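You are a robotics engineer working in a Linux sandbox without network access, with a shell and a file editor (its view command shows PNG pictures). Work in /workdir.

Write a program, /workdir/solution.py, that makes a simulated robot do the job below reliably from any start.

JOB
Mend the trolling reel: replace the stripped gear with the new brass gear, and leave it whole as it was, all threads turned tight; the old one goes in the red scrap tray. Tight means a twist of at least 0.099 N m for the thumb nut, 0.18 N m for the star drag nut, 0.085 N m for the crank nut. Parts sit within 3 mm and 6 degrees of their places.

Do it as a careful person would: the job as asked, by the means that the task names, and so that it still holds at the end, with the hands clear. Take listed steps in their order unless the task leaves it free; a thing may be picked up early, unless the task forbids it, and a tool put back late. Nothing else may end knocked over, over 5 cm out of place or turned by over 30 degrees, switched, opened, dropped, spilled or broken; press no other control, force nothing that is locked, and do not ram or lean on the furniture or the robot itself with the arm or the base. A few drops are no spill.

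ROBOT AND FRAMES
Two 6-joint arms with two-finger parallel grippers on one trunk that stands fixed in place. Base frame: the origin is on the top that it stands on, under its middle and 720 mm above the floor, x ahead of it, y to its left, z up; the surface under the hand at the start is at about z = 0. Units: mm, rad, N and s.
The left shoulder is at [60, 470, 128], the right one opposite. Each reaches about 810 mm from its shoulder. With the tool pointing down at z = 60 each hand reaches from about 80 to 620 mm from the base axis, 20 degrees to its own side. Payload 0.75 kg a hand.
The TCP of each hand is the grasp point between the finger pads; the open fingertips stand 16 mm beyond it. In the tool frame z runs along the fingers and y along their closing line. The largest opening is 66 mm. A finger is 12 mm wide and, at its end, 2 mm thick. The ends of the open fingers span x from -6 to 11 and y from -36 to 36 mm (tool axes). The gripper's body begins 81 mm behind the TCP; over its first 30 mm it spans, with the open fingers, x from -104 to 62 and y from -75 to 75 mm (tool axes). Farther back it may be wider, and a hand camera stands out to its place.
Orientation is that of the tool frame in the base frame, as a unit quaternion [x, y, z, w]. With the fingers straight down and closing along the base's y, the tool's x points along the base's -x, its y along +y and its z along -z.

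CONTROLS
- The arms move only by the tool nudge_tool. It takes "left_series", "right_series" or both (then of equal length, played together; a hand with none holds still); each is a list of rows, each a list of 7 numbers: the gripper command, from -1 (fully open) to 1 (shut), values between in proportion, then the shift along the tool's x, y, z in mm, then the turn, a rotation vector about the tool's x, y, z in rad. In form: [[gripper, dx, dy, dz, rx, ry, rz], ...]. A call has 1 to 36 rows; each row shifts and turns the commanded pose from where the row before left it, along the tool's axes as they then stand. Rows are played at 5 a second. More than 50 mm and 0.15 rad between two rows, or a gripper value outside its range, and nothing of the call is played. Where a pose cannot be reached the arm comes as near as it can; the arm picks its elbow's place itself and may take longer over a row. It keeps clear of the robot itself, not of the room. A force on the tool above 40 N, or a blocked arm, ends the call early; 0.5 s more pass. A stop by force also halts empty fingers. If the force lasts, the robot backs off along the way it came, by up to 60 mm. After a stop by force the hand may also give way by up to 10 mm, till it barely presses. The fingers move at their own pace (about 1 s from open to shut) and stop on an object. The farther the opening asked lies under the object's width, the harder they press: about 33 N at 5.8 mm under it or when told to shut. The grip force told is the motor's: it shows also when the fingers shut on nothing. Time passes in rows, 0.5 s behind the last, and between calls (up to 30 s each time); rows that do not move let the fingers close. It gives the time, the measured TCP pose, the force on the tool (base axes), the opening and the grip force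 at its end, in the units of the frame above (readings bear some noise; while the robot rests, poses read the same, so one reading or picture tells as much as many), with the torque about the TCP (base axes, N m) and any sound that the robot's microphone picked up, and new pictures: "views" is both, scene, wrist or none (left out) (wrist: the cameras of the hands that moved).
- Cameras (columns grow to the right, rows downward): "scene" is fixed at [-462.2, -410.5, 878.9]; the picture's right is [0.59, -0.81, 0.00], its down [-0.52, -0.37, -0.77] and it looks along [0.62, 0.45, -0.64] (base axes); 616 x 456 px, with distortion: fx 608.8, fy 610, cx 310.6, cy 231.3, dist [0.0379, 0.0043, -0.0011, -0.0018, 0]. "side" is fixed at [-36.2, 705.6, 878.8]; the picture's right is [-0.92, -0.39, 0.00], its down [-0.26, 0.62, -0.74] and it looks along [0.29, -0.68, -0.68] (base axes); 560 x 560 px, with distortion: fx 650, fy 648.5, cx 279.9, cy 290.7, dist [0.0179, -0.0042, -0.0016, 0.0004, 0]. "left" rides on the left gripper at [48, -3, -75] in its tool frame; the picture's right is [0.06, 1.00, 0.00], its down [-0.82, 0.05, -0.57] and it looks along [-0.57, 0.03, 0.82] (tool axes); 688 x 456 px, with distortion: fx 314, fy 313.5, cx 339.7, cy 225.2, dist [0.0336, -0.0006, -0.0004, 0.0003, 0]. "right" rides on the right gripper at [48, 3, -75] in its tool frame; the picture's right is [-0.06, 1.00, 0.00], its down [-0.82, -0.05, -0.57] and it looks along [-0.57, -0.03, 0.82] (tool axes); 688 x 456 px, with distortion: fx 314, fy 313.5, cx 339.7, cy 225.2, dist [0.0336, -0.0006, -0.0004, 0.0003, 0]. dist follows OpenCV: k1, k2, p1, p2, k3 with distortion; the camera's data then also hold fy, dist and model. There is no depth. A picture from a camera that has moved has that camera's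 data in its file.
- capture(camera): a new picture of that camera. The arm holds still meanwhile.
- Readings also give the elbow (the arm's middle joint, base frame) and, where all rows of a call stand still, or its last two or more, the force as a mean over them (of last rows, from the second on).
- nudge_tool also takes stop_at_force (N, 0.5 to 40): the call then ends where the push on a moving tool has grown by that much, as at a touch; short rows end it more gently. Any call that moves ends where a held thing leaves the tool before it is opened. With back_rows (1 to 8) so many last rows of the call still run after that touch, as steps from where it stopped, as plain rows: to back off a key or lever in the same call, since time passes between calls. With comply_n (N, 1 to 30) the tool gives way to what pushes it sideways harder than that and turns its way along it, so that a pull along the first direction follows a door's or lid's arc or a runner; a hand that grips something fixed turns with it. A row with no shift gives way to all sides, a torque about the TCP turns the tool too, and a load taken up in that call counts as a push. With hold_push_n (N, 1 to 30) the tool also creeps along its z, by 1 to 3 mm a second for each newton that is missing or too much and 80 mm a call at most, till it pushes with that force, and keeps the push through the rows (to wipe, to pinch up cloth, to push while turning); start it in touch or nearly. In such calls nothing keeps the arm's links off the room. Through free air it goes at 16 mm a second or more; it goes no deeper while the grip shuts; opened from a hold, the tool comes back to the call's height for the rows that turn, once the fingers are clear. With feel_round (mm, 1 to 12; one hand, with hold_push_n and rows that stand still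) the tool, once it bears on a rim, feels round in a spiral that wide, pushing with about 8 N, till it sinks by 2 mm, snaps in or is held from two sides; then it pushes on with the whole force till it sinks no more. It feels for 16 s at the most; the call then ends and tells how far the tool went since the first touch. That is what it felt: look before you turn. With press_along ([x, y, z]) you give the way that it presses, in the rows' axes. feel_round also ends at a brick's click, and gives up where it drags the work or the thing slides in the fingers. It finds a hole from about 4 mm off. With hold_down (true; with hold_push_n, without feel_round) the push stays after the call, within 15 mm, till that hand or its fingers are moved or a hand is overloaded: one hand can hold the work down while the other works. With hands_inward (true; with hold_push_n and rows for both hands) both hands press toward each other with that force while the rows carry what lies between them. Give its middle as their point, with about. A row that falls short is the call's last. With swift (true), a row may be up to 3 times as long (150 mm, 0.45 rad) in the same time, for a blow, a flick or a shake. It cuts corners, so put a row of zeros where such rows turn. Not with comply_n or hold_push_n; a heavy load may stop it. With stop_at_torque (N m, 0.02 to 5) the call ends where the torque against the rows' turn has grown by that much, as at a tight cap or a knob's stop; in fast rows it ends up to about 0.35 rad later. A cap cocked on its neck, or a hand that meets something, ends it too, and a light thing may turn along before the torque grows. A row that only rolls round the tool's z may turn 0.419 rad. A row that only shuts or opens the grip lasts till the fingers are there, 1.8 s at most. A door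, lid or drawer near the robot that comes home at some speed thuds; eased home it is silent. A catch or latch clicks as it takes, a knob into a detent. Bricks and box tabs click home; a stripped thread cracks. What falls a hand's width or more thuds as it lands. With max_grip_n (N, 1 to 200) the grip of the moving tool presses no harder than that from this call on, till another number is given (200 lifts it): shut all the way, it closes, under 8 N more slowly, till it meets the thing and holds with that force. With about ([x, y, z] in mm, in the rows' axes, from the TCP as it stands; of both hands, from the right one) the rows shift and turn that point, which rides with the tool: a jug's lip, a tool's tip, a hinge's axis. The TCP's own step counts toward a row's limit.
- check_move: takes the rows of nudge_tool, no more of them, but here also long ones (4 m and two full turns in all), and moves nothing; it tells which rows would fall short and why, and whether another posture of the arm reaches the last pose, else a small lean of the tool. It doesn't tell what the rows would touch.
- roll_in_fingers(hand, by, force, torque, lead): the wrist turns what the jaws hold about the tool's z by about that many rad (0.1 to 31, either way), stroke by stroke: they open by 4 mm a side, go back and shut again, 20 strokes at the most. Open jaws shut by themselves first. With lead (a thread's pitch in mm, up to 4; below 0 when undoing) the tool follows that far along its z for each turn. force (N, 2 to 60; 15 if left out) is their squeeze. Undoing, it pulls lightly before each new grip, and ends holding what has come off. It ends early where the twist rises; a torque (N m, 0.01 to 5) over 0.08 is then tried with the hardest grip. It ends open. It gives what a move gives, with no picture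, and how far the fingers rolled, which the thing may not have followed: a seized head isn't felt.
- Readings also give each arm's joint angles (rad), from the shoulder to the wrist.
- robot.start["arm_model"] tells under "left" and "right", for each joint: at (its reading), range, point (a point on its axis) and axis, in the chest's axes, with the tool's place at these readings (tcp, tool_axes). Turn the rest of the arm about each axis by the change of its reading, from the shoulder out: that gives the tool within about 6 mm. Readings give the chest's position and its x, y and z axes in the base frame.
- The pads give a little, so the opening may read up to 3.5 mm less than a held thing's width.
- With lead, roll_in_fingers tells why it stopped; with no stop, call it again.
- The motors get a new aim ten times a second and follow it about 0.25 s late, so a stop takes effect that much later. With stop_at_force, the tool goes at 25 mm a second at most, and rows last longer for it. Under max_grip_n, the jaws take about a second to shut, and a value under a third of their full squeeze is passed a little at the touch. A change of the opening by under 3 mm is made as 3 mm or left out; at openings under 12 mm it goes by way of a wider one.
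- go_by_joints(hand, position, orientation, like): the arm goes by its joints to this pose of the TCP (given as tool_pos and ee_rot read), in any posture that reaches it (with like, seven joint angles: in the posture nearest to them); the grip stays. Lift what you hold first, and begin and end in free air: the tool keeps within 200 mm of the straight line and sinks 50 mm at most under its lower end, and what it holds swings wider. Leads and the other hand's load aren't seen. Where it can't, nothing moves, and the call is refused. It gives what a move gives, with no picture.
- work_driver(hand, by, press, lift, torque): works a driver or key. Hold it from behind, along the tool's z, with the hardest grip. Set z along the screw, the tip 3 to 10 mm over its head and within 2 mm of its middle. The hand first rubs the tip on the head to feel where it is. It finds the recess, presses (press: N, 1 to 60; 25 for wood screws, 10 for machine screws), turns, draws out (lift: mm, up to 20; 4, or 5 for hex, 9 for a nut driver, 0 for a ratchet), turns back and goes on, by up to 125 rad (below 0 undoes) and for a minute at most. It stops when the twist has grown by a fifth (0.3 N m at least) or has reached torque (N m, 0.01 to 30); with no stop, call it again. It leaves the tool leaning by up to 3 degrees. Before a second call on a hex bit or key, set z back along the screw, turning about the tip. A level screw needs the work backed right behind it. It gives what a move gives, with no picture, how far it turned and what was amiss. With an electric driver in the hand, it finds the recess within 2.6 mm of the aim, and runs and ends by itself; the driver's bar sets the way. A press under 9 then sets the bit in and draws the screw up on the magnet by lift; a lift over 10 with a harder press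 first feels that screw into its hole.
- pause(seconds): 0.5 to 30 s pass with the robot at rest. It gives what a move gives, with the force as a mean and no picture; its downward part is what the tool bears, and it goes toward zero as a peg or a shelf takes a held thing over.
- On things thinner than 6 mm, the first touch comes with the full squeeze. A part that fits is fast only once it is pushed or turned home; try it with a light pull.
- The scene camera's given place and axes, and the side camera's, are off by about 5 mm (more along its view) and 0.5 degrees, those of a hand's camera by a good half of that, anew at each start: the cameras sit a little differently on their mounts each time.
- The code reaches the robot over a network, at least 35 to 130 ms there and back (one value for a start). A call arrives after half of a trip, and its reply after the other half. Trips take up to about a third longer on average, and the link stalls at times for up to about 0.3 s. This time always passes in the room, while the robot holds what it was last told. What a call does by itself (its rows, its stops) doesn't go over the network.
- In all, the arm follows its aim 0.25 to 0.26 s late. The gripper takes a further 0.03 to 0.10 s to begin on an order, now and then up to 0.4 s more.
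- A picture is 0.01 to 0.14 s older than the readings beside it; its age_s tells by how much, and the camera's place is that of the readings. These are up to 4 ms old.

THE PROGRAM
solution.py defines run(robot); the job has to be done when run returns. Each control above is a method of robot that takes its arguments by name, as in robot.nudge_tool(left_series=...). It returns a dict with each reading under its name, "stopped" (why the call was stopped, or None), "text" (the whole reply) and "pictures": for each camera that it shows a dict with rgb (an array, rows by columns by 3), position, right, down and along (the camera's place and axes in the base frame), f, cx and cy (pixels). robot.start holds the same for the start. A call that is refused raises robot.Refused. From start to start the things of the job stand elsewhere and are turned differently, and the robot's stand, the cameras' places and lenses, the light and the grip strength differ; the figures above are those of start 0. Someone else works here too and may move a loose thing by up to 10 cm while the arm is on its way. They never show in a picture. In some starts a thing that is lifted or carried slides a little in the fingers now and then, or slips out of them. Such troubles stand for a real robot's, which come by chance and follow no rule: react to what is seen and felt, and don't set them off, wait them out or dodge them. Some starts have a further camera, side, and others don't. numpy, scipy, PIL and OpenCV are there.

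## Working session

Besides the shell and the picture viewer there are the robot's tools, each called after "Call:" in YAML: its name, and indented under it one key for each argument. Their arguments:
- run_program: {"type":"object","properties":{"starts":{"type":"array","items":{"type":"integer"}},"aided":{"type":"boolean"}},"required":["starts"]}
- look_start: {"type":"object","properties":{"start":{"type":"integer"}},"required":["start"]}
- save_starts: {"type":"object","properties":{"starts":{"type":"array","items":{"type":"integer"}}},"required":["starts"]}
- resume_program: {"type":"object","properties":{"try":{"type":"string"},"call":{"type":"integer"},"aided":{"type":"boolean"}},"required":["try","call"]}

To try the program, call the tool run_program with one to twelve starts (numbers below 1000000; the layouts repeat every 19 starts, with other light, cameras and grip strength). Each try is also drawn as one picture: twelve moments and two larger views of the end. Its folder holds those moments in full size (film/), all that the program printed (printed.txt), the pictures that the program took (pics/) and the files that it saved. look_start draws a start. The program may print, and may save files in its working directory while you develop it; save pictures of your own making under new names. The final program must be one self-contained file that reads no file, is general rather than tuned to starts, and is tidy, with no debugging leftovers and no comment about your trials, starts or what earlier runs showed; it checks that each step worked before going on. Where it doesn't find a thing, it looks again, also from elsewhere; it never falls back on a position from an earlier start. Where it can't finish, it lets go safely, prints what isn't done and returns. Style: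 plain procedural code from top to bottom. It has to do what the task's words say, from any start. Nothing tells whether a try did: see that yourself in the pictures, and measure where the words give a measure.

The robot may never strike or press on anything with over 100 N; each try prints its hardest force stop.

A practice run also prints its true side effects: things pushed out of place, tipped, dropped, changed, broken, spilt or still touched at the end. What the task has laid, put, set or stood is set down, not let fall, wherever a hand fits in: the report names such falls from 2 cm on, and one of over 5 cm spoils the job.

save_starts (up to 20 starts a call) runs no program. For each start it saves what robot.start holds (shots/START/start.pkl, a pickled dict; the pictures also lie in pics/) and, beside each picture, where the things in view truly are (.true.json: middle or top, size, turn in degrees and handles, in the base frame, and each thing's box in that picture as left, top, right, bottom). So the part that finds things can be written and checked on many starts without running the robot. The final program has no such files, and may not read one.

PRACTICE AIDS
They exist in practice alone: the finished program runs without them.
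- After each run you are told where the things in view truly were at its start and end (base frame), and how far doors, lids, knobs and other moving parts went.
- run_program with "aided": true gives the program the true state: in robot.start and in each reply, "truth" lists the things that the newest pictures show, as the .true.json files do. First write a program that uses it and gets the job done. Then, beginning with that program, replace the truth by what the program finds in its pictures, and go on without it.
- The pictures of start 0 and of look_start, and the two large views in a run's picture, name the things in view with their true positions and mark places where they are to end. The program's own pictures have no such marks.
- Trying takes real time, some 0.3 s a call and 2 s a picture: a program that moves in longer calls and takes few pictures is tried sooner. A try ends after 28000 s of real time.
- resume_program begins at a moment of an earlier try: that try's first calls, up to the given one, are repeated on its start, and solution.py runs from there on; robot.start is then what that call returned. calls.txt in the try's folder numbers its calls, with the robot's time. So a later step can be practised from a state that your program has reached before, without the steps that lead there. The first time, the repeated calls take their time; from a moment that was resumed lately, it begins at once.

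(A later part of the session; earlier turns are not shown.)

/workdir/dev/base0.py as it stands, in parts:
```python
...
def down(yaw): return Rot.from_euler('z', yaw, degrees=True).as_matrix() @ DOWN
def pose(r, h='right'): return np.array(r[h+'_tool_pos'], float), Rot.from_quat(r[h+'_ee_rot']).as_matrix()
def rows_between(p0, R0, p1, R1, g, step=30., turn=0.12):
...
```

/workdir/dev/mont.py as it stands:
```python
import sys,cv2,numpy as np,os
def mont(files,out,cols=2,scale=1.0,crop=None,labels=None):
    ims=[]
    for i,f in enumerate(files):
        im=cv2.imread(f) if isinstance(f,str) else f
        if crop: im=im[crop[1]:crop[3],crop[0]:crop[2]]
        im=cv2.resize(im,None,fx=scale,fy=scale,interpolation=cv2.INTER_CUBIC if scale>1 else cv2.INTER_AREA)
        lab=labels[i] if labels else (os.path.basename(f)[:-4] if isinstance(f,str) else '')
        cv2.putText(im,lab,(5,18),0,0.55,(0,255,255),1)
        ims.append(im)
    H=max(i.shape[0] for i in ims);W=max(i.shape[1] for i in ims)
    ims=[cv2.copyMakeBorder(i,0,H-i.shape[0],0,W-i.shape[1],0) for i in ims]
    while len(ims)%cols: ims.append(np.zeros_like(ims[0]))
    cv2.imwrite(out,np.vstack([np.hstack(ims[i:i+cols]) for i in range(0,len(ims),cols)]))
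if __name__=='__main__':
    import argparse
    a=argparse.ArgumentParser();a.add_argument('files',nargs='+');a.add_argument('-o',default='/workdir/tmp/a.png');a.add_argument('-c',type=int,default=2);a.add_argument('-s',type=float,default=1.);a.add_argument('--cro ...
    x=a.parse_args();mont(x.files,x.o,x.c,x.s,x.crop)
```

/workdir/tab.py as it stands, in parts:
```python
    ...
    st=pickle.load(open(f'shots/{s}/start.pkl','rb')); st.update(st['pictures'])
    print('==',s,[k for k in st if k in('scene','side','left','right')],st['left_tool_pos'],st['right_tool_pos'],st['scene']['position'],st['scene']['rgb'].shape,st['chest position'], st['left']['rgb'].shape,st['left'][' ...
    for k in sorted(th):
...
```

View /workdir/tmp/a.png

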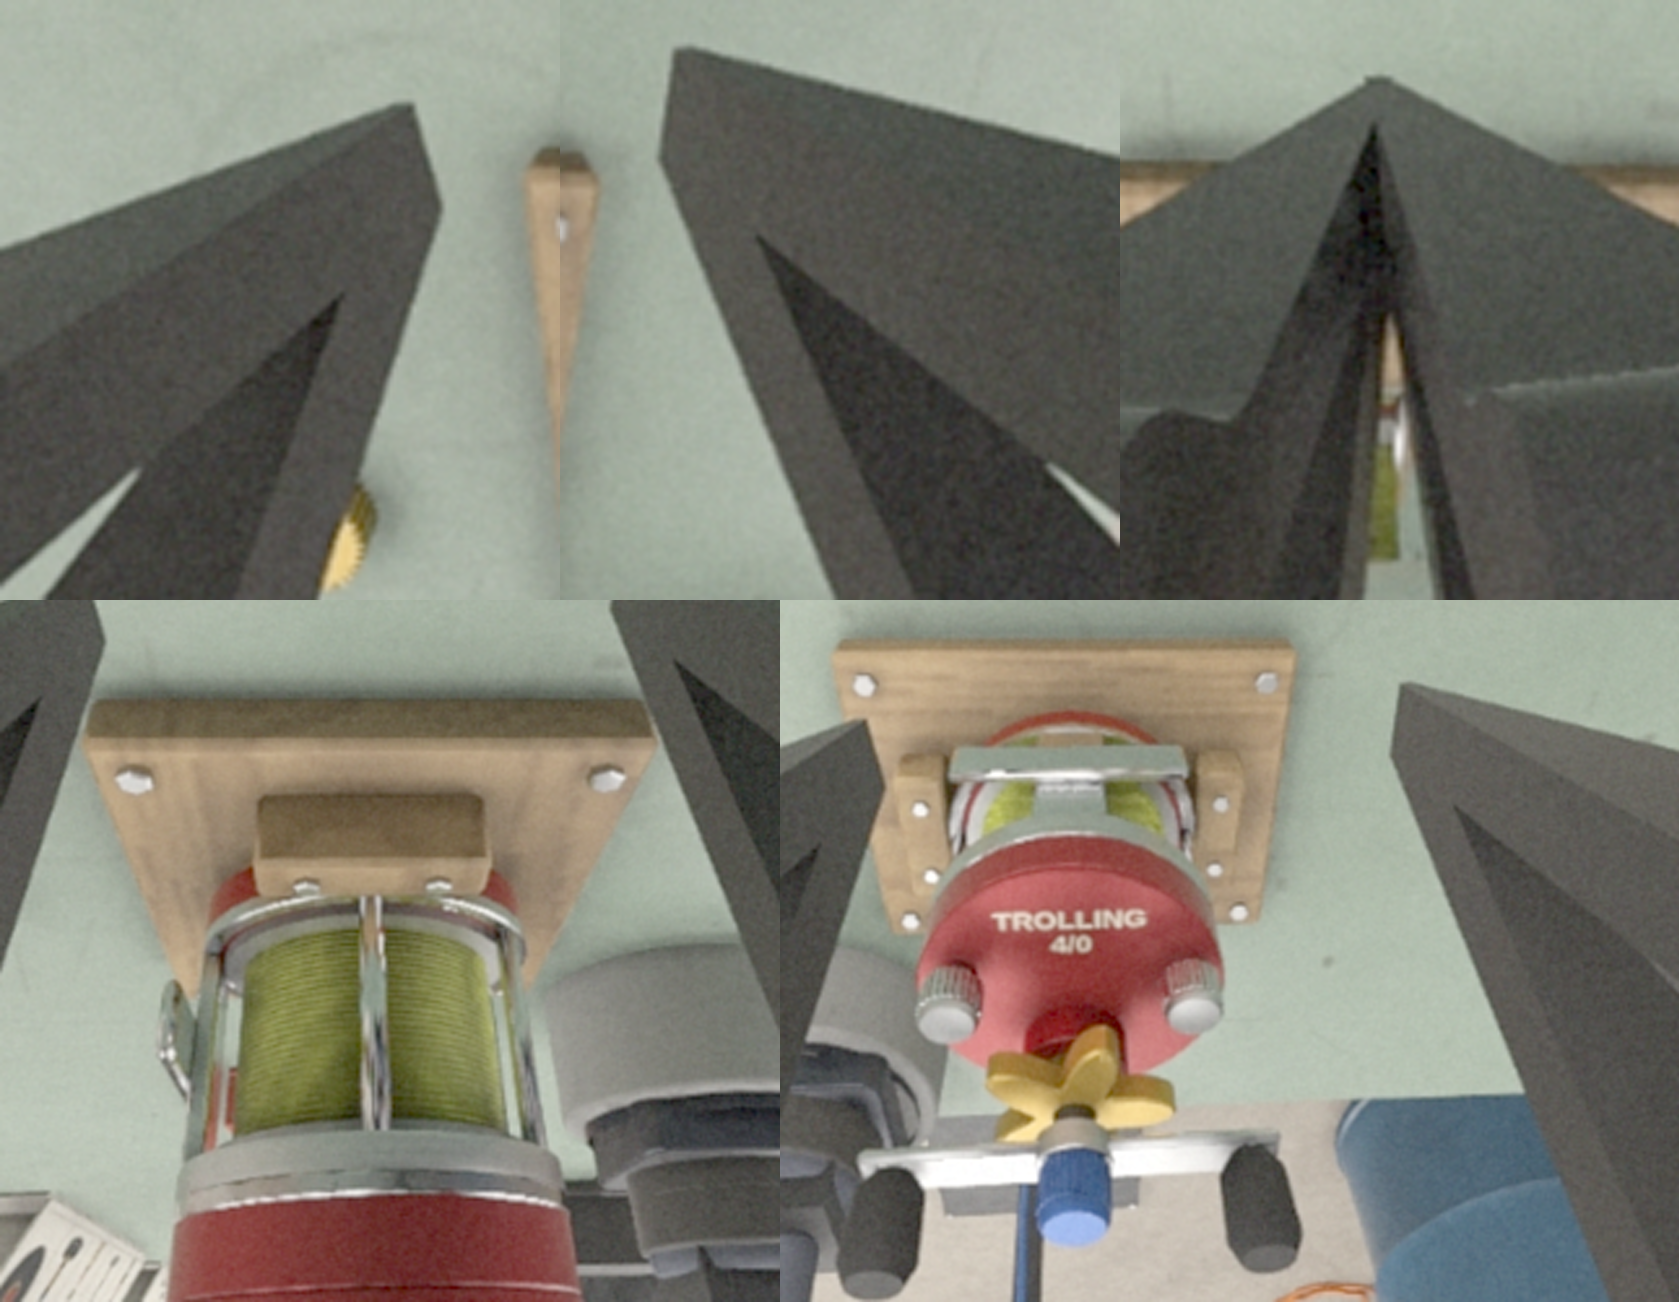

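```bash
cd /workdir; cat > dev/p10_geometry.py <<'E'
import cv2
import numpy as np
from scipy.spatial.transform import Rotation

# ---------------------------------------------------------------------------------------------
# Poses: 4 x 4 matrices in mm. Angles are in degrees unless a name or a comment says rad.
# ---------------------------------------------------------------------------------------------


def frame(position=(0, 0, 0), yaw=0.0, axes=None):
    pose = np.eye(4)
    pose[:3, :3] = Rotation.from_euler("z", yaw, degrees=True).as_matrix() if axes is None else axes
    pose[:3, 3] = position
    return pose


def inverse(pose):
    return frame(-pose[:3, :3].T @ pose[:3, 3], axes=pose[:3, :3].T)


def carry(pose, points):
    return np.asarray(points, float) @ pose[:3, :3].T + pose[:3, 3]


def twist(six):
    """The pose for a shift (mm) and a rotation vector (rad)."""
    return frame(six[:3], axes=Rotation.from_rotvec(six[3:]).as_matrix())


def untwist(pose):
    return np.r_[pose[:3, 3], Rotation.from_matrix(pose[:3, :3]).as_rotvec()]


def yaw_of(pose):
    return float(np.degrees(np.arctan2(pose[1, 0], pose[0, 0])))


def lean_of(pose):
    return float(np.degrees(np.arccos(min(1.0, abs(pose[2, 2])))))


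def wrap(angle, period=360.0):
    return (angle + period / 2) % period - period / 2


def spread(shift, turn):
    """Standard deviations of a pose: mm and degrees, one number or three of each."""
    return np.r_[np.ones(3) * shift, np.radians(np.ones(3) * turn)]


def length(vector):
    return float(np.linalg.norm(vector))


E
cat > dev/p20_solids.py <<'E'
# ---------------------------------------------------------------------------------------------
# Shapes: each thing is a list of solids. A solid is a unit cone or box under an affine map,
# with a colour and the edges worth looking for (t: top rim, b: bottom rim, s: sides).
# ---------------------------------------------------------------------------------------------


def solid(is_round, half_x, half_y, low, high, colour, edges, at=(0, 0), yaw=0.0, taper=1.0):
    place = frame((at[0], at[1], low), yaw) @ np.diag([half_x, half_y, high - low, 1.0])
    return {"round": is_round, "place": place, "taper": taper, "colour": colour, "edges": edges}


def disc(radius, low, high, colour, edges="", at=(0, 0), top=None):
    return solid(True, radius, radius, low, high, colour, edges, at, taper=(top or radius) / radius)


def block(half_x, half_y, low, high, colour, edges="", at=(0, 0)):
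    return solid(False, half_x, half_y, low, high, colour, edges, at)


def placed(shape, pose):
    return [{**piece, "place": pose @ piece["place"]} for piece in shape]


E
cat > dev/p30_vision.py <<'E'
# ---------------------------------------------------------------------------------------------
# Seeing: solids are ray-cast into a picture, and their edges are fitted to the picture's edges.
# Pixel coordinates are those of a pinhole camera; the lens's distortion enters on lookup.
# ---------------------------------------------------------------------------------------------


def tones(rgb):
    """Log red/green, log blue/green and log brightness of colours."""
    logs = np.log(rgb + 12.0)
    return np.stack([logs[..., 0] - logs[..., 1], logs[..., 2] - logs[..., 1], np.log(rgb.mean(-1) + 12.0)], -1)


def make_view(picture, pose=None):
    """A picture with its camera's pose. The bench, the commonest colour, serves as its grey card."""
    rgb = picture["rgb"].astype(np.float32)
    tone = tones(cv2.blur(rgb, (5, 5))[::5, ::5]).reshape(-1, 3)
    tone = tone[tone[:, 2] > np.percentile(tone[:, 2], 90) - 0.9]
    bench = np.array([-0.17, -0.12])
    for reach in (0.3, 0.15, 0.08, 0.05, 0.05):
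        near = tone[np.argsort(np.hypot(*(tone[:, :2] - bench).T))]
        near = near[:max(100, int((np.hypot(*(near[:, :2] - bench).T) < reach).sum()))]
        bench = np.median(near[:, :2], 0)
    given = frame(picture["position"], axes=np.array([picture["right"], picture["down"], picture["along"]]).T)
    return {"rgb": rgb, "bench": np.median(near, 0), "pose": twist(untwist(given)) if pose is None else pose,
            "focal": np.array([picture["f"], picture.get("fy", picture["f"])]),
            "centre": np.array([picture["cx"], picture["cy"]]),
            "dist": np.array(picture.get("dist", np.zeros(5)), float), "blind": None}


def pixels_of(view, points):
    """Pixels of points given in the camera's frame."""
    return points[..., :2] / np.maximum(points[..., 2:], 1.0) * view["focal"] + view["centre"]


def rays_of(view, pixels):
    flat = (np.asarray(pixels, float) - view["centre"]) / view["focal"]
    return np.concatenate([flat, np.ones_like(flat[..., :1])], -1)


def look_up(view, pixels):
    """Colours at a 2-d array of pixels, and which of them are inside the picture and not behind a finger."""
    x, y = np.moveaxis((pixels - view["centre"]) / view["focal"], -1, 0)
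    k1, k2, p1, p2, k3 = view["dist"]
    r2 = np.minimum(x * x + y * y, 4.0)
    gain = 1 + r2 * (k1 + r2 * (k2 + r2 * k3))
    u = (x * gain + 2 * p1 * x * y + p2 * (r2 + 2 * x * x)) * view["focal"][0] + view["centre"][0]
    v = (y * gain + p1 * (r2 + 2 * y * y) + 2 * p2 * x * y) * view["focal"][1] + view["centre"][1]
    rows, columns = view["rgb"].shape[:2]
    seen = (u > 0.5) & (u < columns - 1.5) & (v > 0.5) & (v < rows - 1.5)
    u, v = np.clip(u, 0, columns - 1).astype(np.float32), np.clip(v, 0, rows - 1).astype(np.float32)
    if view["blind"] is not None:
        whole = np.round(pixels).astype(int)
        seen &= view["blind"][np.clip(whole[..., 1], 0, rows - 1), np.clip(whole[..., 0], 0, columns - 1)] == 0
    return cv2.remap(view["rgb"], u, v, cv2.INTER_LINEAR), seen


def likeness(view, rgb, colour):
    """How well colours match a named one, from 0 to 1."""
    if colour not in COLOURS:
        return np.full(rgb.shape[:-1], 0.6)
    tone = tones(rgb) - view["bench"]
    low, high = np.array(COLOURS[colour], float).T
    outside = np.maximum(0, np.maximum(low - tone, tone - high)) / (0.07, 0.07, 0.2)
    return np.exp(-0.5 * (outside ** 2).sum(-1))


def cast(solids, rays):
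    """Depth, solid number (-1: none) and face of what rays meet first; all in the camera's frame."""
    depth = np.full(len(rays), np.inf)
    which, face = np.full(len(rays), -1), np.zeros(len(rays), int)
    unit = rays / np.linalg.norm(rays, axis=1, keepdims=True)
    for number, piece in enumerate(solids):
        place = piece["place"]
        middle = carry(place, (0, 0, 0.5))
        radius = length(place[:3, :3] * (max(1, piece["taper"]), max(1, piece["taper"]), 0.5))
        near = np.flatnonzero(middle @ middle - (unit @ middle) ** 2 < radius ** 2)
        if not len(near):
            continue
        back = np.linalg.inv(place)
        eye, way = back[:3, 3], rays[near] @ back[:3, :3].T
        way[np.abs(way) < 1e-12] = 1e-12
        hits = [((level - eye[2]) / way[:, 2], side) for level, side in ((1, 1), (0, 2))]
        slope = piece["taper"] - 1
        if piece["round"]:
            a = way[:, 0] ** 2 + way[:, 1] ** 2 - (slope * way[:, 2]) ** 2
            b = way[:, :2] @ eye[:2] - slope * way[:, 2] * (1 + slope * eye[2])
            root = b * b - a * (eye[:2] @ eye[:2] - (1 + slope * eye[2]) ** 2)
            hits.append((np.where(root > 0, (-b - np.sqrt(np.abs(root))) / a, -1), 0))
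        else:
            hits += [((np.sign(eye[k]) - eye[k]) / way[:, k], 3 + k) for k in (0, 1)]
        for far, side in hits:
            x, y, z = (eye + far[:, None] * way).T
            wide = np.hypot(x, y) / (1 + slope * z.clip(0, 1)) if piece["round"] else np.maximum(abs(x), abs(y))
            good = (far > 0) & (far < depth[near]) & (wide < 1 + 1e-6) & (abs(z - 0.5) < 0.5 + 1e-6)
            depth[near[good]], which[near[good]], face[near[good]] = far[good], number, side
    return depth, which, face


def outline(view, piece, gap):
    """Points along a solid's edges, about gap pixels apart, and points just further on; unit coordinates."""
    place, taper = piece["place"], piece["taper"]
    steps = view["focal"][0] / max(30.0, place[2, 3]) / gap * np.linalg.norm(place[:3, :3], axis=0)
    paths = []

    def line(a, b):
        count = max(1, int(length((np.array(b) - a) * steps)))
        share = ((np.arange(count) + 0.5) / count)[:, None]
        paths.append([a + (np.array(b) - a) * (share + extra) for extra in (0, 1e-3)])

    corners = [(1, 1), (-1, 1), (-1, -1), (1, -1)]
    for letter, level, radius in (("b", 0.0, 1.0), ("t", 1.0, taper)):
        if letter in piece["edges"] and piece["round"]:
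            angles = np.linspace(0, 2 * np.pi, max(8, int(np.pi * radius * (steps[0] + steps[1]))), endpoint=False)
            paths.append([np.c_[radius * np.cos(a), radius * np.sin(a), a * 0 + level] for a in (angles, angles + 1e-3)])
        elif letter in piece["edges"]:
            for k in range(4):
                line(np.array([*corners[k - 1], level]), (*corners[k], level))
    if "s" in piece["edges"] and piece["round"]:
        eye = np.linalg.inv(place)[:3, 3]
        ratio = (1 + (taper - 1) * eye[2]) / max(1e-9, np.hypot(*eye[:2]))
        for side in (-1, 1) if abs(ratio) < 1 else ():
            angle = np.arctan2(eye[1], eye[0]) + side * np.arccos(ratio)
            line(np.array([np.cos(angle), np.sin(angle), 0]), (taper * np.cos(angle), taper * np.sin(angle), 1))
    elif "s" in piece["edges"]:
        for corner in corners:
            line(np.array([*corner, 0.0]), (*corner, 1))
    return [np.vstack([path[k] for path in paths] + [np.zeros((0, 3))]) for k in (0, 1)]


def visible_edges(view, solids, count, gap=3.0):
    """The clean edge points of the first count solids (camera's frame), with the colours on their two sides."""
    points, ahead, owner = [], [], []
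    for number, piece in enumerate(solids[:count]):
        here, next_ = outline(view, piece, gap)
        points.append(carry(piece["place"], here * (1.0005, 1.0005, 1)))
        ahead.append(carry(piece["place"], next_ * (1.0005, 1.0005, 1)))
        owner.append(np.full(len(here), number))
    points, ahead, owner = np.vstack(points), np.vstack(ahead), np.concatenate(owner)
    pixels = pixels_of(view, points)
    along = pixels_of(view, ahead) - pixels
    normals = along[:, ::-1] * (1, -1) / (np.linalg.norm(along, axis=1, keepdims=True) + 1e-12)
    probes = pixels[:, None] + normals[:, None] * np.array([-2.2, -0.3, 0, 0.3, 2.2])[:, None]
    keep = look_up(view, probes)[1].all(1) & (points[:, 2] > 20)
    points, normals, owner, probes = points[keep], normals[keep], owner[keep], probes[keep]
    depth, which, face = (a.reshape(-1, 5) for a in cast(solids, rays_of(view, probes.reshape(-1, 2))))
    patch = which * 8 + face
    names = np.array([piece["colour"] for piece in solids] + ["around"])[which]
    keep = ((depth[:, 2] > points[:, 2] - 0.6) & (patch[:, 1] != patch[:, 3])
            & (patch[:, 0] == patch[:, 1]) & (patch[:, 3] == patch[:, 4])
            & ((which[:, 1] == owner) | (which[:, 3] == owner))
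            & ((names[:, 1] != names[:, 3]) | (which[:, 1] == which[:, 3]) | (np.abs(depth[:, 1].clip(0, 1e4) - depth[:, 3].clip(0, 1e4)) > 3)))
    return {"points": points[keep], "normals": normals[keep], "owner": owner[keep], "sides": names[keep][:, [1, 3]]}


def edge_scores(view, edges, reach):
    """For each edge point, along its normal: offsets (pixels), the strength of the edge there, and its fitness."""
    offsets = np.arange(-reach - 3, reach + 3.1, 0.5)
    normals = edges["normals"][:, None]
    line = pixels_of(view, edges["points"])[:, None] + normals * offsets[:, None]
    rgb, seen = look_up(view, line)
    rgb = (rgb + sum(look_up(view, line + side * normals[..., ::-1] * (1, -1))[0] for side in (-1, 1))) / 3
    level = np.exp(view["bench"][2])
    strength = np.linalg.norm(rgb[:, 8:-4] - rgb[:, 4:-8], axis=-1) / level
    fitness = strength / (strength + 0.12) * (strength > 0.05) * seen[:, 2:-10] * seen[:, 10:-2]
    for side, colours in ((0, (rgb[:, :-12] + rgb[:, 2:-10]) / 2), (1, (rgb[:, 12:] + rgb[:, 10:-2]) / 2)):
        for name in set(edges["sides"][:, side]):
            rows = edges["sides"][:, side] == name
            match = likeness(view, colours[rows], name)
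            for other in set(edges["sides"][rows, 1 - side]) & set(VIVID) if name not in COLOURS else ():
                facing = edges["sides"][rows, 1 - side] == other
                match[facing] = 1 - 0.8 * likeness(view, colours[rows][facing], other)
            fitness[rows] *= match + 0.02
    return offsets[6:-6], strength, fitness


def edge_peaks(view, edges, reach):
    """Where the picture has edges along each normal: sub-pixel offsets, and their fitness (0 off the peaks)."""
    offsets, strength, fitness = edge_scores(view, edges, reach)
    before, here, after = strength[:, :-2], strength[:, 1:-1], strength[:, 2:]
    peak = (here > before) & (here >= after)
    finer = 0.25 * (before - after) / np.minimum(before - 2 * here + after, -1e-6)
    return offsets[1:-1] + np.where(peak, finer, 0), fitness[:, 1:-1] * peak


def edge_slopes(view, edges, pivot):
    """How each edge point moves along its normal with a twist about pivot (a pose in the camera's frame)."""
    points, scaled = edges["points"], edges["normals"] * view["focal"]
    pull = np.c_[scaled, -(scaled * points[:, :2]).sum(1) / points[:, 2]] / points[:, 2:]
    return np.c_[pull @ pivot[:3, :3], np.cross(points - pivot[:3, 3], pull) @ pivot[:3, :3]]


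def fit_edges(view, moving, still, pivot, sigma, reaches=(12, 6, 3, 2)):
    """Move the solids so that their edges fall on the picture's, by a twist about pivot that is expected to be
    within sigma. Returns that motion (base frame), the share of edges matched, their number and the covariance."""
    to_camera = inverse(view["pose"])
    still = placed(still, to_camera)
    state, motion, prior = np.zeros(6), np.eye(4), np.diag(1 / np.asarray(sigma) ** 2)
    share, matched, information = 0.0, 0, prior
    for reach in reaches:
        edges = visible_edges(view, placed(moving, to_camera @ motion) + still, len(moving))
        if len(edges["points"]) < 8:
            return motion, 0.0, 0, np.linalg.inv(prior)
        offsets, fitness = edge_peaks(view, edges, reach)
        slopes = edge_slopes(view, edges, to_camera @ motion @ pivot)
        step = np.zeros(6)
        for blur in np.geomspace(reach * 0.6, max(0.45, reach * 0.2), 8):
            pull = fitness * np.exp(-0.5 * ((offsets - (slopes @ step)[:, None]) / blur) ** 2)
            weight = pull.sum(1) / (pull.sum(1) + 0.12)
            target = (pull * offsets).sum(1) / (pull.sum(1) + 1e-9)
            scaled = slopes.T * weight / (4 * blur ** 2)
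            information = scaled @ slopes + prior
            step = np.linalg.solve(information, scaled @ target - prior @ state)
        state = untwist(twist(state) @ twist(step))
        motion = pivot @ twist(state) @ inverse(pivot)
        close = (fitness * (np.abs(offsets - (slopes @ step)[:, None]) < 1.0)).max(1) > 0.1
        share, matched = float(close.mean()), int(close.sum())
    return motion, share, matched, np.linalg.inv(information)


E
cat > dev/dv.py <<'E'
"""dev helpers: loads the program's parts into this namespace"""
import glob,pickle,sys,os,json,time
sys.path.insert(0,'/workdir/dev')
from mont import mont
for _f in sorted(glob.glob('/workdir/dev/p[0-9]*.py')): exec(compile(open(_f).read(),_f,'exec'))
np.set_printoptions(precision=2,suppress=True,linewidth=200)
def undist(view):
    H,W=view['rgb'].shape[:2]
    g=np.stack(np.meshgrid(np.arange(W),np.arange(H)),-1).astype(float)
    return look_up(view,g)[0]
def overlay(view,solids,s=3,crop=None,count=None,gamma=.7,margin=15,size=None):
    im=(255*(undist(view)/255.)**gamma).astype(np.uint8)[:,:,::-1]
    e=visible_edges(view,placed(solids,inverse(view['pose'])),count or len(solids))
    px=pixels_of(view,e['points'])
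    if crop is None:
        if len(px): crop=[int(max(0,px[:,0].min()-margin)),int(max(0,px[:,1].min()-margin)),int(px[:,0].max()+margin),int(px[:,1].max()+margin)]
        else: crop=[0,0,688,456]
    im=im[crop[1]:crop[3],crop[0]:crop[2]]
    if size: s=min(size/im.shape[0],size/im.shape[1])
    im=cv2.resize(im,None,fx=s,fy=s,interpolation=cv2.INTER_CUBIC)
    if len(px):
        off,fit=edge_peaks(view,e,2)
        ok=(fit*(abs(off)<1)).max(1)>0.1
        for p,o in zip(px,ok):
            q=((p-crop[:2]+.5)*s-.5)*8
            cv2.circle(im,(int(q[0]),int(q[1])),9,(0,255,0) if o else (255,0,255),-1,cv2.LINE_AA,3)
    return im
def toolpose(r,h='right'): return frame(r[h+'_tool_pos'],axes=Rotation.from_quat(r[h+'_ee_rot']).as_matrix())
def deg6(x): return np.r_[x[:3],np.degrees(x[3:])]
E
cat > dev/p25_colours.py <<'E'
# Ranges of log red/green, log blue/green and log brightness, each against the bench.
COLOURS = {"wood": ((0.33, 0.6), (-0.42, -0.15), (-1.0, 0.15)),
           "red": ((0.8, 1.9), (0.05, 0.35), (-1.6, 0.1)),
           "blue": ((-0.7, -0.1), (0.45, 1.1), (-1.4, 0.4)),
           "gold": ((0.3, 0.6), (-1.1, -0.45), (-1.2, 0.45)),
           "black": ((0.05, 0.3), (0.0, 0.25), (-2.2, -0.7)),
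           "steel": ((0.1, 0.25), (0.08, 0.22), (-0.5, 0.7))}
VIVID = ("wood", "red", "blue", "gold", "black")


E
cat > tmp/t.py <<'E'
exec(open('dev/dv.py').read())
def model(p):
    S=[block(p['bx'],p['by'],0,p['bz'],'wood','tb')]
    for sx in(-1,1):
        for sy in(-1,1):
            S+=[disc(p['sr'],p['bz'],p['bz']+p['sh'],'shiny','tb',(sx*p['sx'],sy*p['sy']))]
            S+=[disc(p['s2r'],p['kz'],p['kz']+p['s2h'],'shiny','tb',(sx*p['s2x'],sy*p['ky']))]
    for sy in(-1,1):
        S+=[block(p['kx'],p['kw'],p['bz'],p['kz'],'wood','tb',(0,sy*p['ky']))]
        S+=[disc(p['tr'],104,p['tz']-p['tc'],'shiny','bs',(8,31*sy)),disc(p['tr'],p['tz']-p['tc'],p['tz'],'steel','t',(8,31*sy),p['tt'])]
        S+=[disc(p['nr'],p['az1'],p['nz']-p['nc'],'black','bs',(-20,p['ny']*sy)),disc(p['nr'],p['nz']-p['nc'],p['nz'],'black','tbs',(-20,p['ny']*sy),p['nt'])]
    S+=[disc(p['lr'],p['bz'],p['lz'],'red','bs'),disc(42,p['lz'],84,'shiny'),block(3,36,45,60,'shiny','',(53,0)),block(6,11,45,60,'shiny','',(46,0))]
    S+=[disc(p['cr'],p['cz0'],p['cz1'],'red','tbs'),disc(p['or'],104,116,'red','tbs',(-20,0))]
    for k in range(5):
        a=p['sa']+72*k
        S+=[solid(True,p['la'],p['lb'],p['lz0'],p['lz1'],'gold','tb',(-20+p['lc']*np.cos(np.radians(a)),p['lc']*np.sin(np.radians(a))),a)]
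    S+=[disc(10,137,145,'shiny','',(-20,0)),block(p['ax'],53,p['az0'],p['az1'],'shiny','tb',(-20,0))]
    S+=[disc(p['ur'],145,p['uz']-p['uc'],'blue','bs',(-20,0)),disc(p['ur'],p['uz']-p['uc'],p['uz'],'blue','ts',(-20,0),p['ut'])]
    return S
P=dict(bx=60,by=75,bz=12,sr=3.7,sh=2,sx=50,sy=65,s2r=2.8,s2h=2,s2x=14,ky=50,kx=25,kw=7,kz=28,tr=8,tz=122,tc=2,tt=7,nr=9,nz=170,nc=5,ny=44,nt=6.5,lr=42,lz=30,cr=42,cz0=84,cz1=104,
  sa=-90,la=14,lb=6,lc=13.5,lz0=120,lz1=130,ax=7,az0=139,az1=143,ur=9,uz=160,uc=2,ut=8);P['or']=14
if __name__=='__main__':
  L=pickle.load(open('runs/003_start0/log.pkl','rb'))
  W=frame((125,-110,0))
  ims=[]
  for i in (1,21):
    v=make_view(L[i]['pictures']['right'])
    S=placed(model(P),W)
    v['pose']=frame((8,-10,3))@frame(v['pose'][:3,3])@twist(np.r_[0,0,0,np.radians([-2.6,1.1,3.8])])@frame(-v['pose'][:3,3])@v['pose']
    t=time.time()
    m,sh,n,C=fit_edges(v,S,[],frame((125,-110,100)),spread(10,3),(20,12,6,3,2))
    print(time.time()-t,sh,n,deg6(np.sqrt(np.diag(C))),v['bench'])
    v['pose']=inverse(m)@v['pose']
    ims.append(overlay(v,S,size=900))
  mont(ims,'tmp/a.png')
E
cp tmp/t.py dev/m0.py; python3 tmp/t.py
```

```text
0.10836172103881836 0.602880658436214 293 [0.06 0.12 0.25 0.08 0.05 0.09] [-0.1  -0.13  4.94]
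0.11171317100524902 0.645320197044335 393 [0.06 0.17 0.19 0.08 0.05 0.08] [-0.1  -0.14  4.96]
```

View /workdir/tmp/a.png

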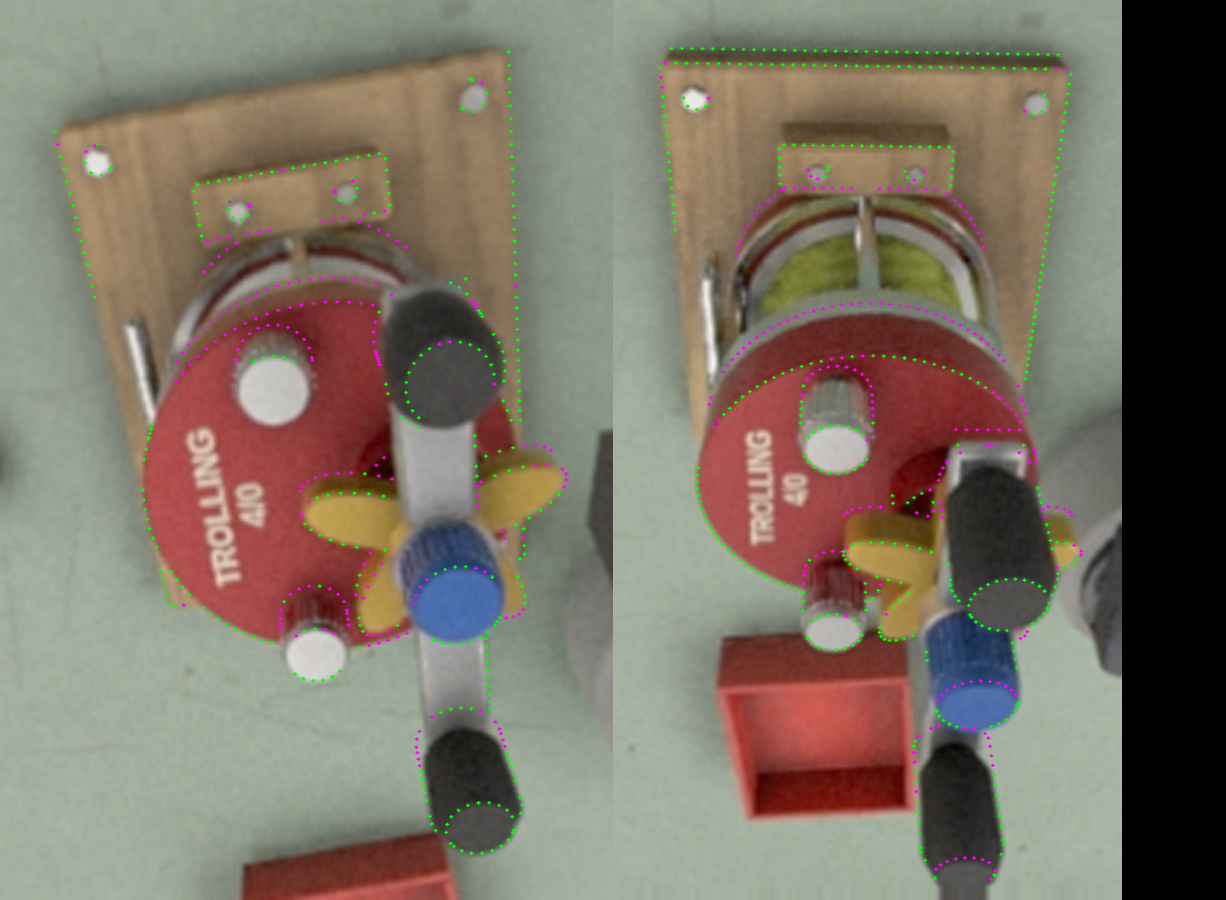

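```bash
cd /workdir; cat > dev/p32_search.py <<'E'
def pixel_grid(low, high, step):
    return np.stack(np.meshgrid(np.arange(low[0], high[0], step), np.arange(low[1], high[1], step)), -1).astype(float)


def pixel_box(view, solids):
    """The corners of the patch of picture that solids (camera's frame) cover."""
    corners = np.array([(x, y, z) for x in (-1, 1) for y in (-1, 1) for z in (0, 1)], float)
    pixels = pixels_of(view, np.vstack([carry(piece["place"], corners) for piece in solids]))
    size = np.array(view["rgb"].shape[1::-1])
    return np.clip(pixels.min(0), -0.3 * size, 1.3 * size), np.clip(pixels.max(0), -0.3 * size, 1.3 * size)


def match_colours(view, moving, still, reach):
    """Slide the solids' coloured outline over the picture, by up to reach pixels. Returns the best match
    (1: perfect, 0: none) and the shift in pixels."""
    to_camera = inverse(view["pose"])
    solids = placed(moving + still, to_camera)
    low, high = pixel_box(view, solids[:len(moving)])
    step = max(1.0, float(np.sqrt(np.prod(high - low))) / 60)
    margin, slide = 3 * step + 2, step * np.ceil(reach / step)
    grid = pixel_grid(low - margin, high + margin, step)
    which = cast(solids, rays_of(view, grid.reshape(-1, 2)))[1].reshape(grid.shape[:2])
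    names = np.array([piece["colour"] for piece in solids] + ["around"])[which]
    rgb, seen = look_up(view, pixel_grid(grid[0, 0] - slide, grid[-1, -1] + slide + step / 2, step))
    total, area = 0.0, 0.0
    for name in {piece["colour"] for piece in moving} & set(COLOURS):
        inside = ((names == name) & (which < len(moving))).astype(np.float32)
        ring = cv2.dilate(inside, np.ones((7, 7))) * (names != name)
        template = inside - 0.7 * ring * min(1.0, inside.sum() / (ring.sum() + 1))
        found = np.where(seen, likeness(view, rgb, name), 0.2).astype(np.float32)
        total = total + cv2.matchTemplate(found, template.astype(np.float32), cv2.TM_CCORR) / np.sqrt(inside.sum() + 1)
        area += np.sqrt(inside.sum() + 1)
    row, column = np.unravel_index(np.argmax(total), total.shape)
    return float(total.max() / area), np.array([column, row]) * step - slide


E
cat > dev/ba.py <<'E'
exec(open('/workdir/dev/dv.py').read())
import scipy.sparse as sp
def blind_dark(v):
    m=np.zeros(v['rgb'].shape[:2],np.uint8)
    return m
def ba(items,P,free,iters=(4,3,2,2,2),verbose=True,prior=3.0):
    """items: list of (view, modelfn(P)->solids in world). Adjusts view poses and P."""
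    P0=dict(P)
    for reach in iters:
        n=len(free);A=np.eye(n)/prior**2;b=np.array([P0[k]-P[k] for k in free])/prior**2;store=[];rs=[]
        cache={}
        for v,fn in items:
            if fn not in cache: cache[fn]=(fn(P),[fn({**P,k:P[k]+.01}) for k in free])
            S,Sd=cache[fn];tc=inverse(v['pose']);Sc=placed(S,tc)
            e=visible_edges(v,Sc,len(Sc),2.0)
            off,fit=edge_peaks(v,e,reach)
            pull=fit*np.exp(-.5*(off/(reach*.45))**2);j=pull.argmax(1);ar=np.arange(len(j))
            r=off[ar,j];w=pull[ar,j]/(pull[ar,j]+.12)/(1+(r/(reach*.25))**2)
            Jc=edge_slopes(v,e,np.eye(4));Jp=np.zeros((len(r),n))
            for o in set(e['owner']):
                m=e['owner']==o
                loc=carry(np.linalg.inv(Sc[o]['place']),e['points'][m])
                for k in range(n):
                    s2=Sd[k][o]
                    if s2['taper']==S[o]['taper'] and np.array_equal(s2['place'],S[o]['place']): continue
                    l2=loc.copy();l2[:,:2]*=((1+(s2['taper']-1)*loc[:,2])/(1+(S[o]['taper']-1)*loc[:,2]))[:,None]
                    Jp[m,k]=((carry(tc@s2['place'],l2)-e['points'][m])*Jc[m,:3]).sum(1)/.01
            w=w/.5**2
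            Hcc=(Jc.T*w)@Jc+np.diag(1/spread(5,2)**2);Hcp=(Jc.T*w)@Jp;gc=(Jc.T*w)@r
            Hi=np.linalg.inv(Hcc)
            A+=(Jp.T*w)@Jp-Hcp.T@Hi@Hcp;b+=(Jp.T*w)@r-Hcp.T@Hi@gc
            store.append((Hi,Hcp,gc));rs.append(r[w>1])
        d=np.linalg.solve(A,b)
        for k,x in zip(free,d): P[k]+=float(x)
        for (v,fn),(Hi,Hcp,gc) in zip(items,store):
            v['pose']=v['pose']@inverse(twist(Hi@(gc-Hcp@d)))
        if verbose: print('reach',reach,'rms',np.sqrt(np.mean(np.concatenate(rs)**2)).round(3),len(np.concatenate(rs)))
    sd=np.sqrt(np.diag(np.linalg.inv(A)))
    print(' '.join(f'{k}={P[k]:.2f}'+(f'(±{s:.1f})' if s>.15 else '') for k,s in zip(free,sd)))
def fk(model,q):
    T=np.eye(4)
    for a,p,ax,x in zip(model['at'],model['point'],model['axis'],q):
        R=Rotation.from_rotvec(np.array(ax)*(x-a)).as_matrix();T=T@frame(np.array(p)-R@p,axes=R)
    return frame((0,0,128))@T@twist(untwist(frame(model['tcp'],axes=np.array(model['tool_axes']).T)))
E
cat > tmp/t.py <<'E'
__name__='x';exec(open('dev/m0.py').read());exec(open('dev/ba.py').read())
P.update(cz0=88,bx=59.5)
items=[];meta=[]
for s,y0 in((0,-110),(14,-10),(11,-110)):
    L=pickle.load(open(f'runs/003_start{s}/log.pkl','rb'));W=frame((125,y0,0))
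    fn=lambda P,W=W:placed(model(P),W)
    S=fn(P);corr=np.eye(4);out=[]
    for i,r in enumerate(L):
        v=make_view(r['pictures']['right']);given=v['pose'].copy();T=toolpose(r)
        tp=frame(T[:3,3]);v['pose']=tp@corr@inverse(tp)@given
        sc,sh=match_colours(v,S,[],60)
        c=carry(inverse(v['pose']),(125,y0,100));d=np.r_[sh/v['focal']*c[2],0]
        v['pose']=v['pose']@frame(-d)
        best=None
        for rep in range(2):
            m,share,n,C=fit_edges(v,S,[],frame((125,y0,100)),spread(10,3),(20,12,6,3,2));v['pose']=inverse(m)@v['pose']
        out.append(f'{share:.2f}')
        if share>.35:
            corr=inverse(tp)@v['pose']@inverse(given)@tp;items.append((v,fn));meta.append((s,i,given,T,r['right_joint angles']))
    print(s,*out)
free=[k for k in P if k not in('cz1','tz')]
ba(items,P,free,(5,4,3,3,2,2,2))
pickle.dump((P,[(m,v['pose']) for m,(v,f) in zip(meta,items)]),open('tmp/ba0.pkl','wb'))
mont([overlay(items[i][0],items[i][1](P),size=620) for i in (4,19,22,23,27+2,27+18)],'tmp/a.png',3)
E
time python3 tmp/t.py
```

```text
0 0.66 0.63 0.70 0.59 0.51 0.62 0.54 0.56 0.53 0.48 0.51 0.55 0.47 0.57 0.55 0.52 0.55 0.52 0.58 0.62 0.62 0.69 0.59 0.62 0.60 0.67 0.79
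14 0.74 0.67 0.69 0.64 0.54 0.63 0.52 0.53 0.50 0.47 0.51 0.55 0.45 0.50 0.50 0.49 0.59 0.60 0.63 0.66 0.61 0.70 0.67 0.55 0.67
11 0.62 0.62 0.69 0.57 0.56 0.61 0.55 0.55 0.51 0.48 0.54 0.56 0.46 0.54 0.55 0.51 0.52 0.49 0.56 0.63 0.61 0.68 0.59 0.59 0.59 0.61 0.77
reach 5 rms 0.765 59766
reach 4 rms 0.566 60326
reach 3 rms 0.459 56217
reach 3 rms 0.445 56158
reach 2 rms 0.335 49339
reach 2 rms 0.326 49294
reach 2 rms 0.322 49350
bx=59.52 by=74.56 bz=13.21 sr=3.08 sh=3.46 sx=49.83 sy=64.95 s2r=2.26 s2h=4.14 s2x=13.83 ky=50.04 kx=24.74 kw=7.66 kz=29.78 tr=7.67 tc=2.00(±3.0) tt=6.68 nr=8.59 nz=170.19 nc=4.05 ny=43.97 nt=6.45 lr=40.87 lz=30.00(±3.0) cr=41.75 cz0=88.19 sa=-89.95 la=12.60 lb=6.14 lc=14.15 lz0=121.92 lz1=129.45 ax=6.97 az0=141.45 az1=143.25 ur=8.80 uz=160.71 uc=2.45 ut=7.41 or=14.38
real	0m41.129s
user	0m58.639s
sys	0m0.594s
```

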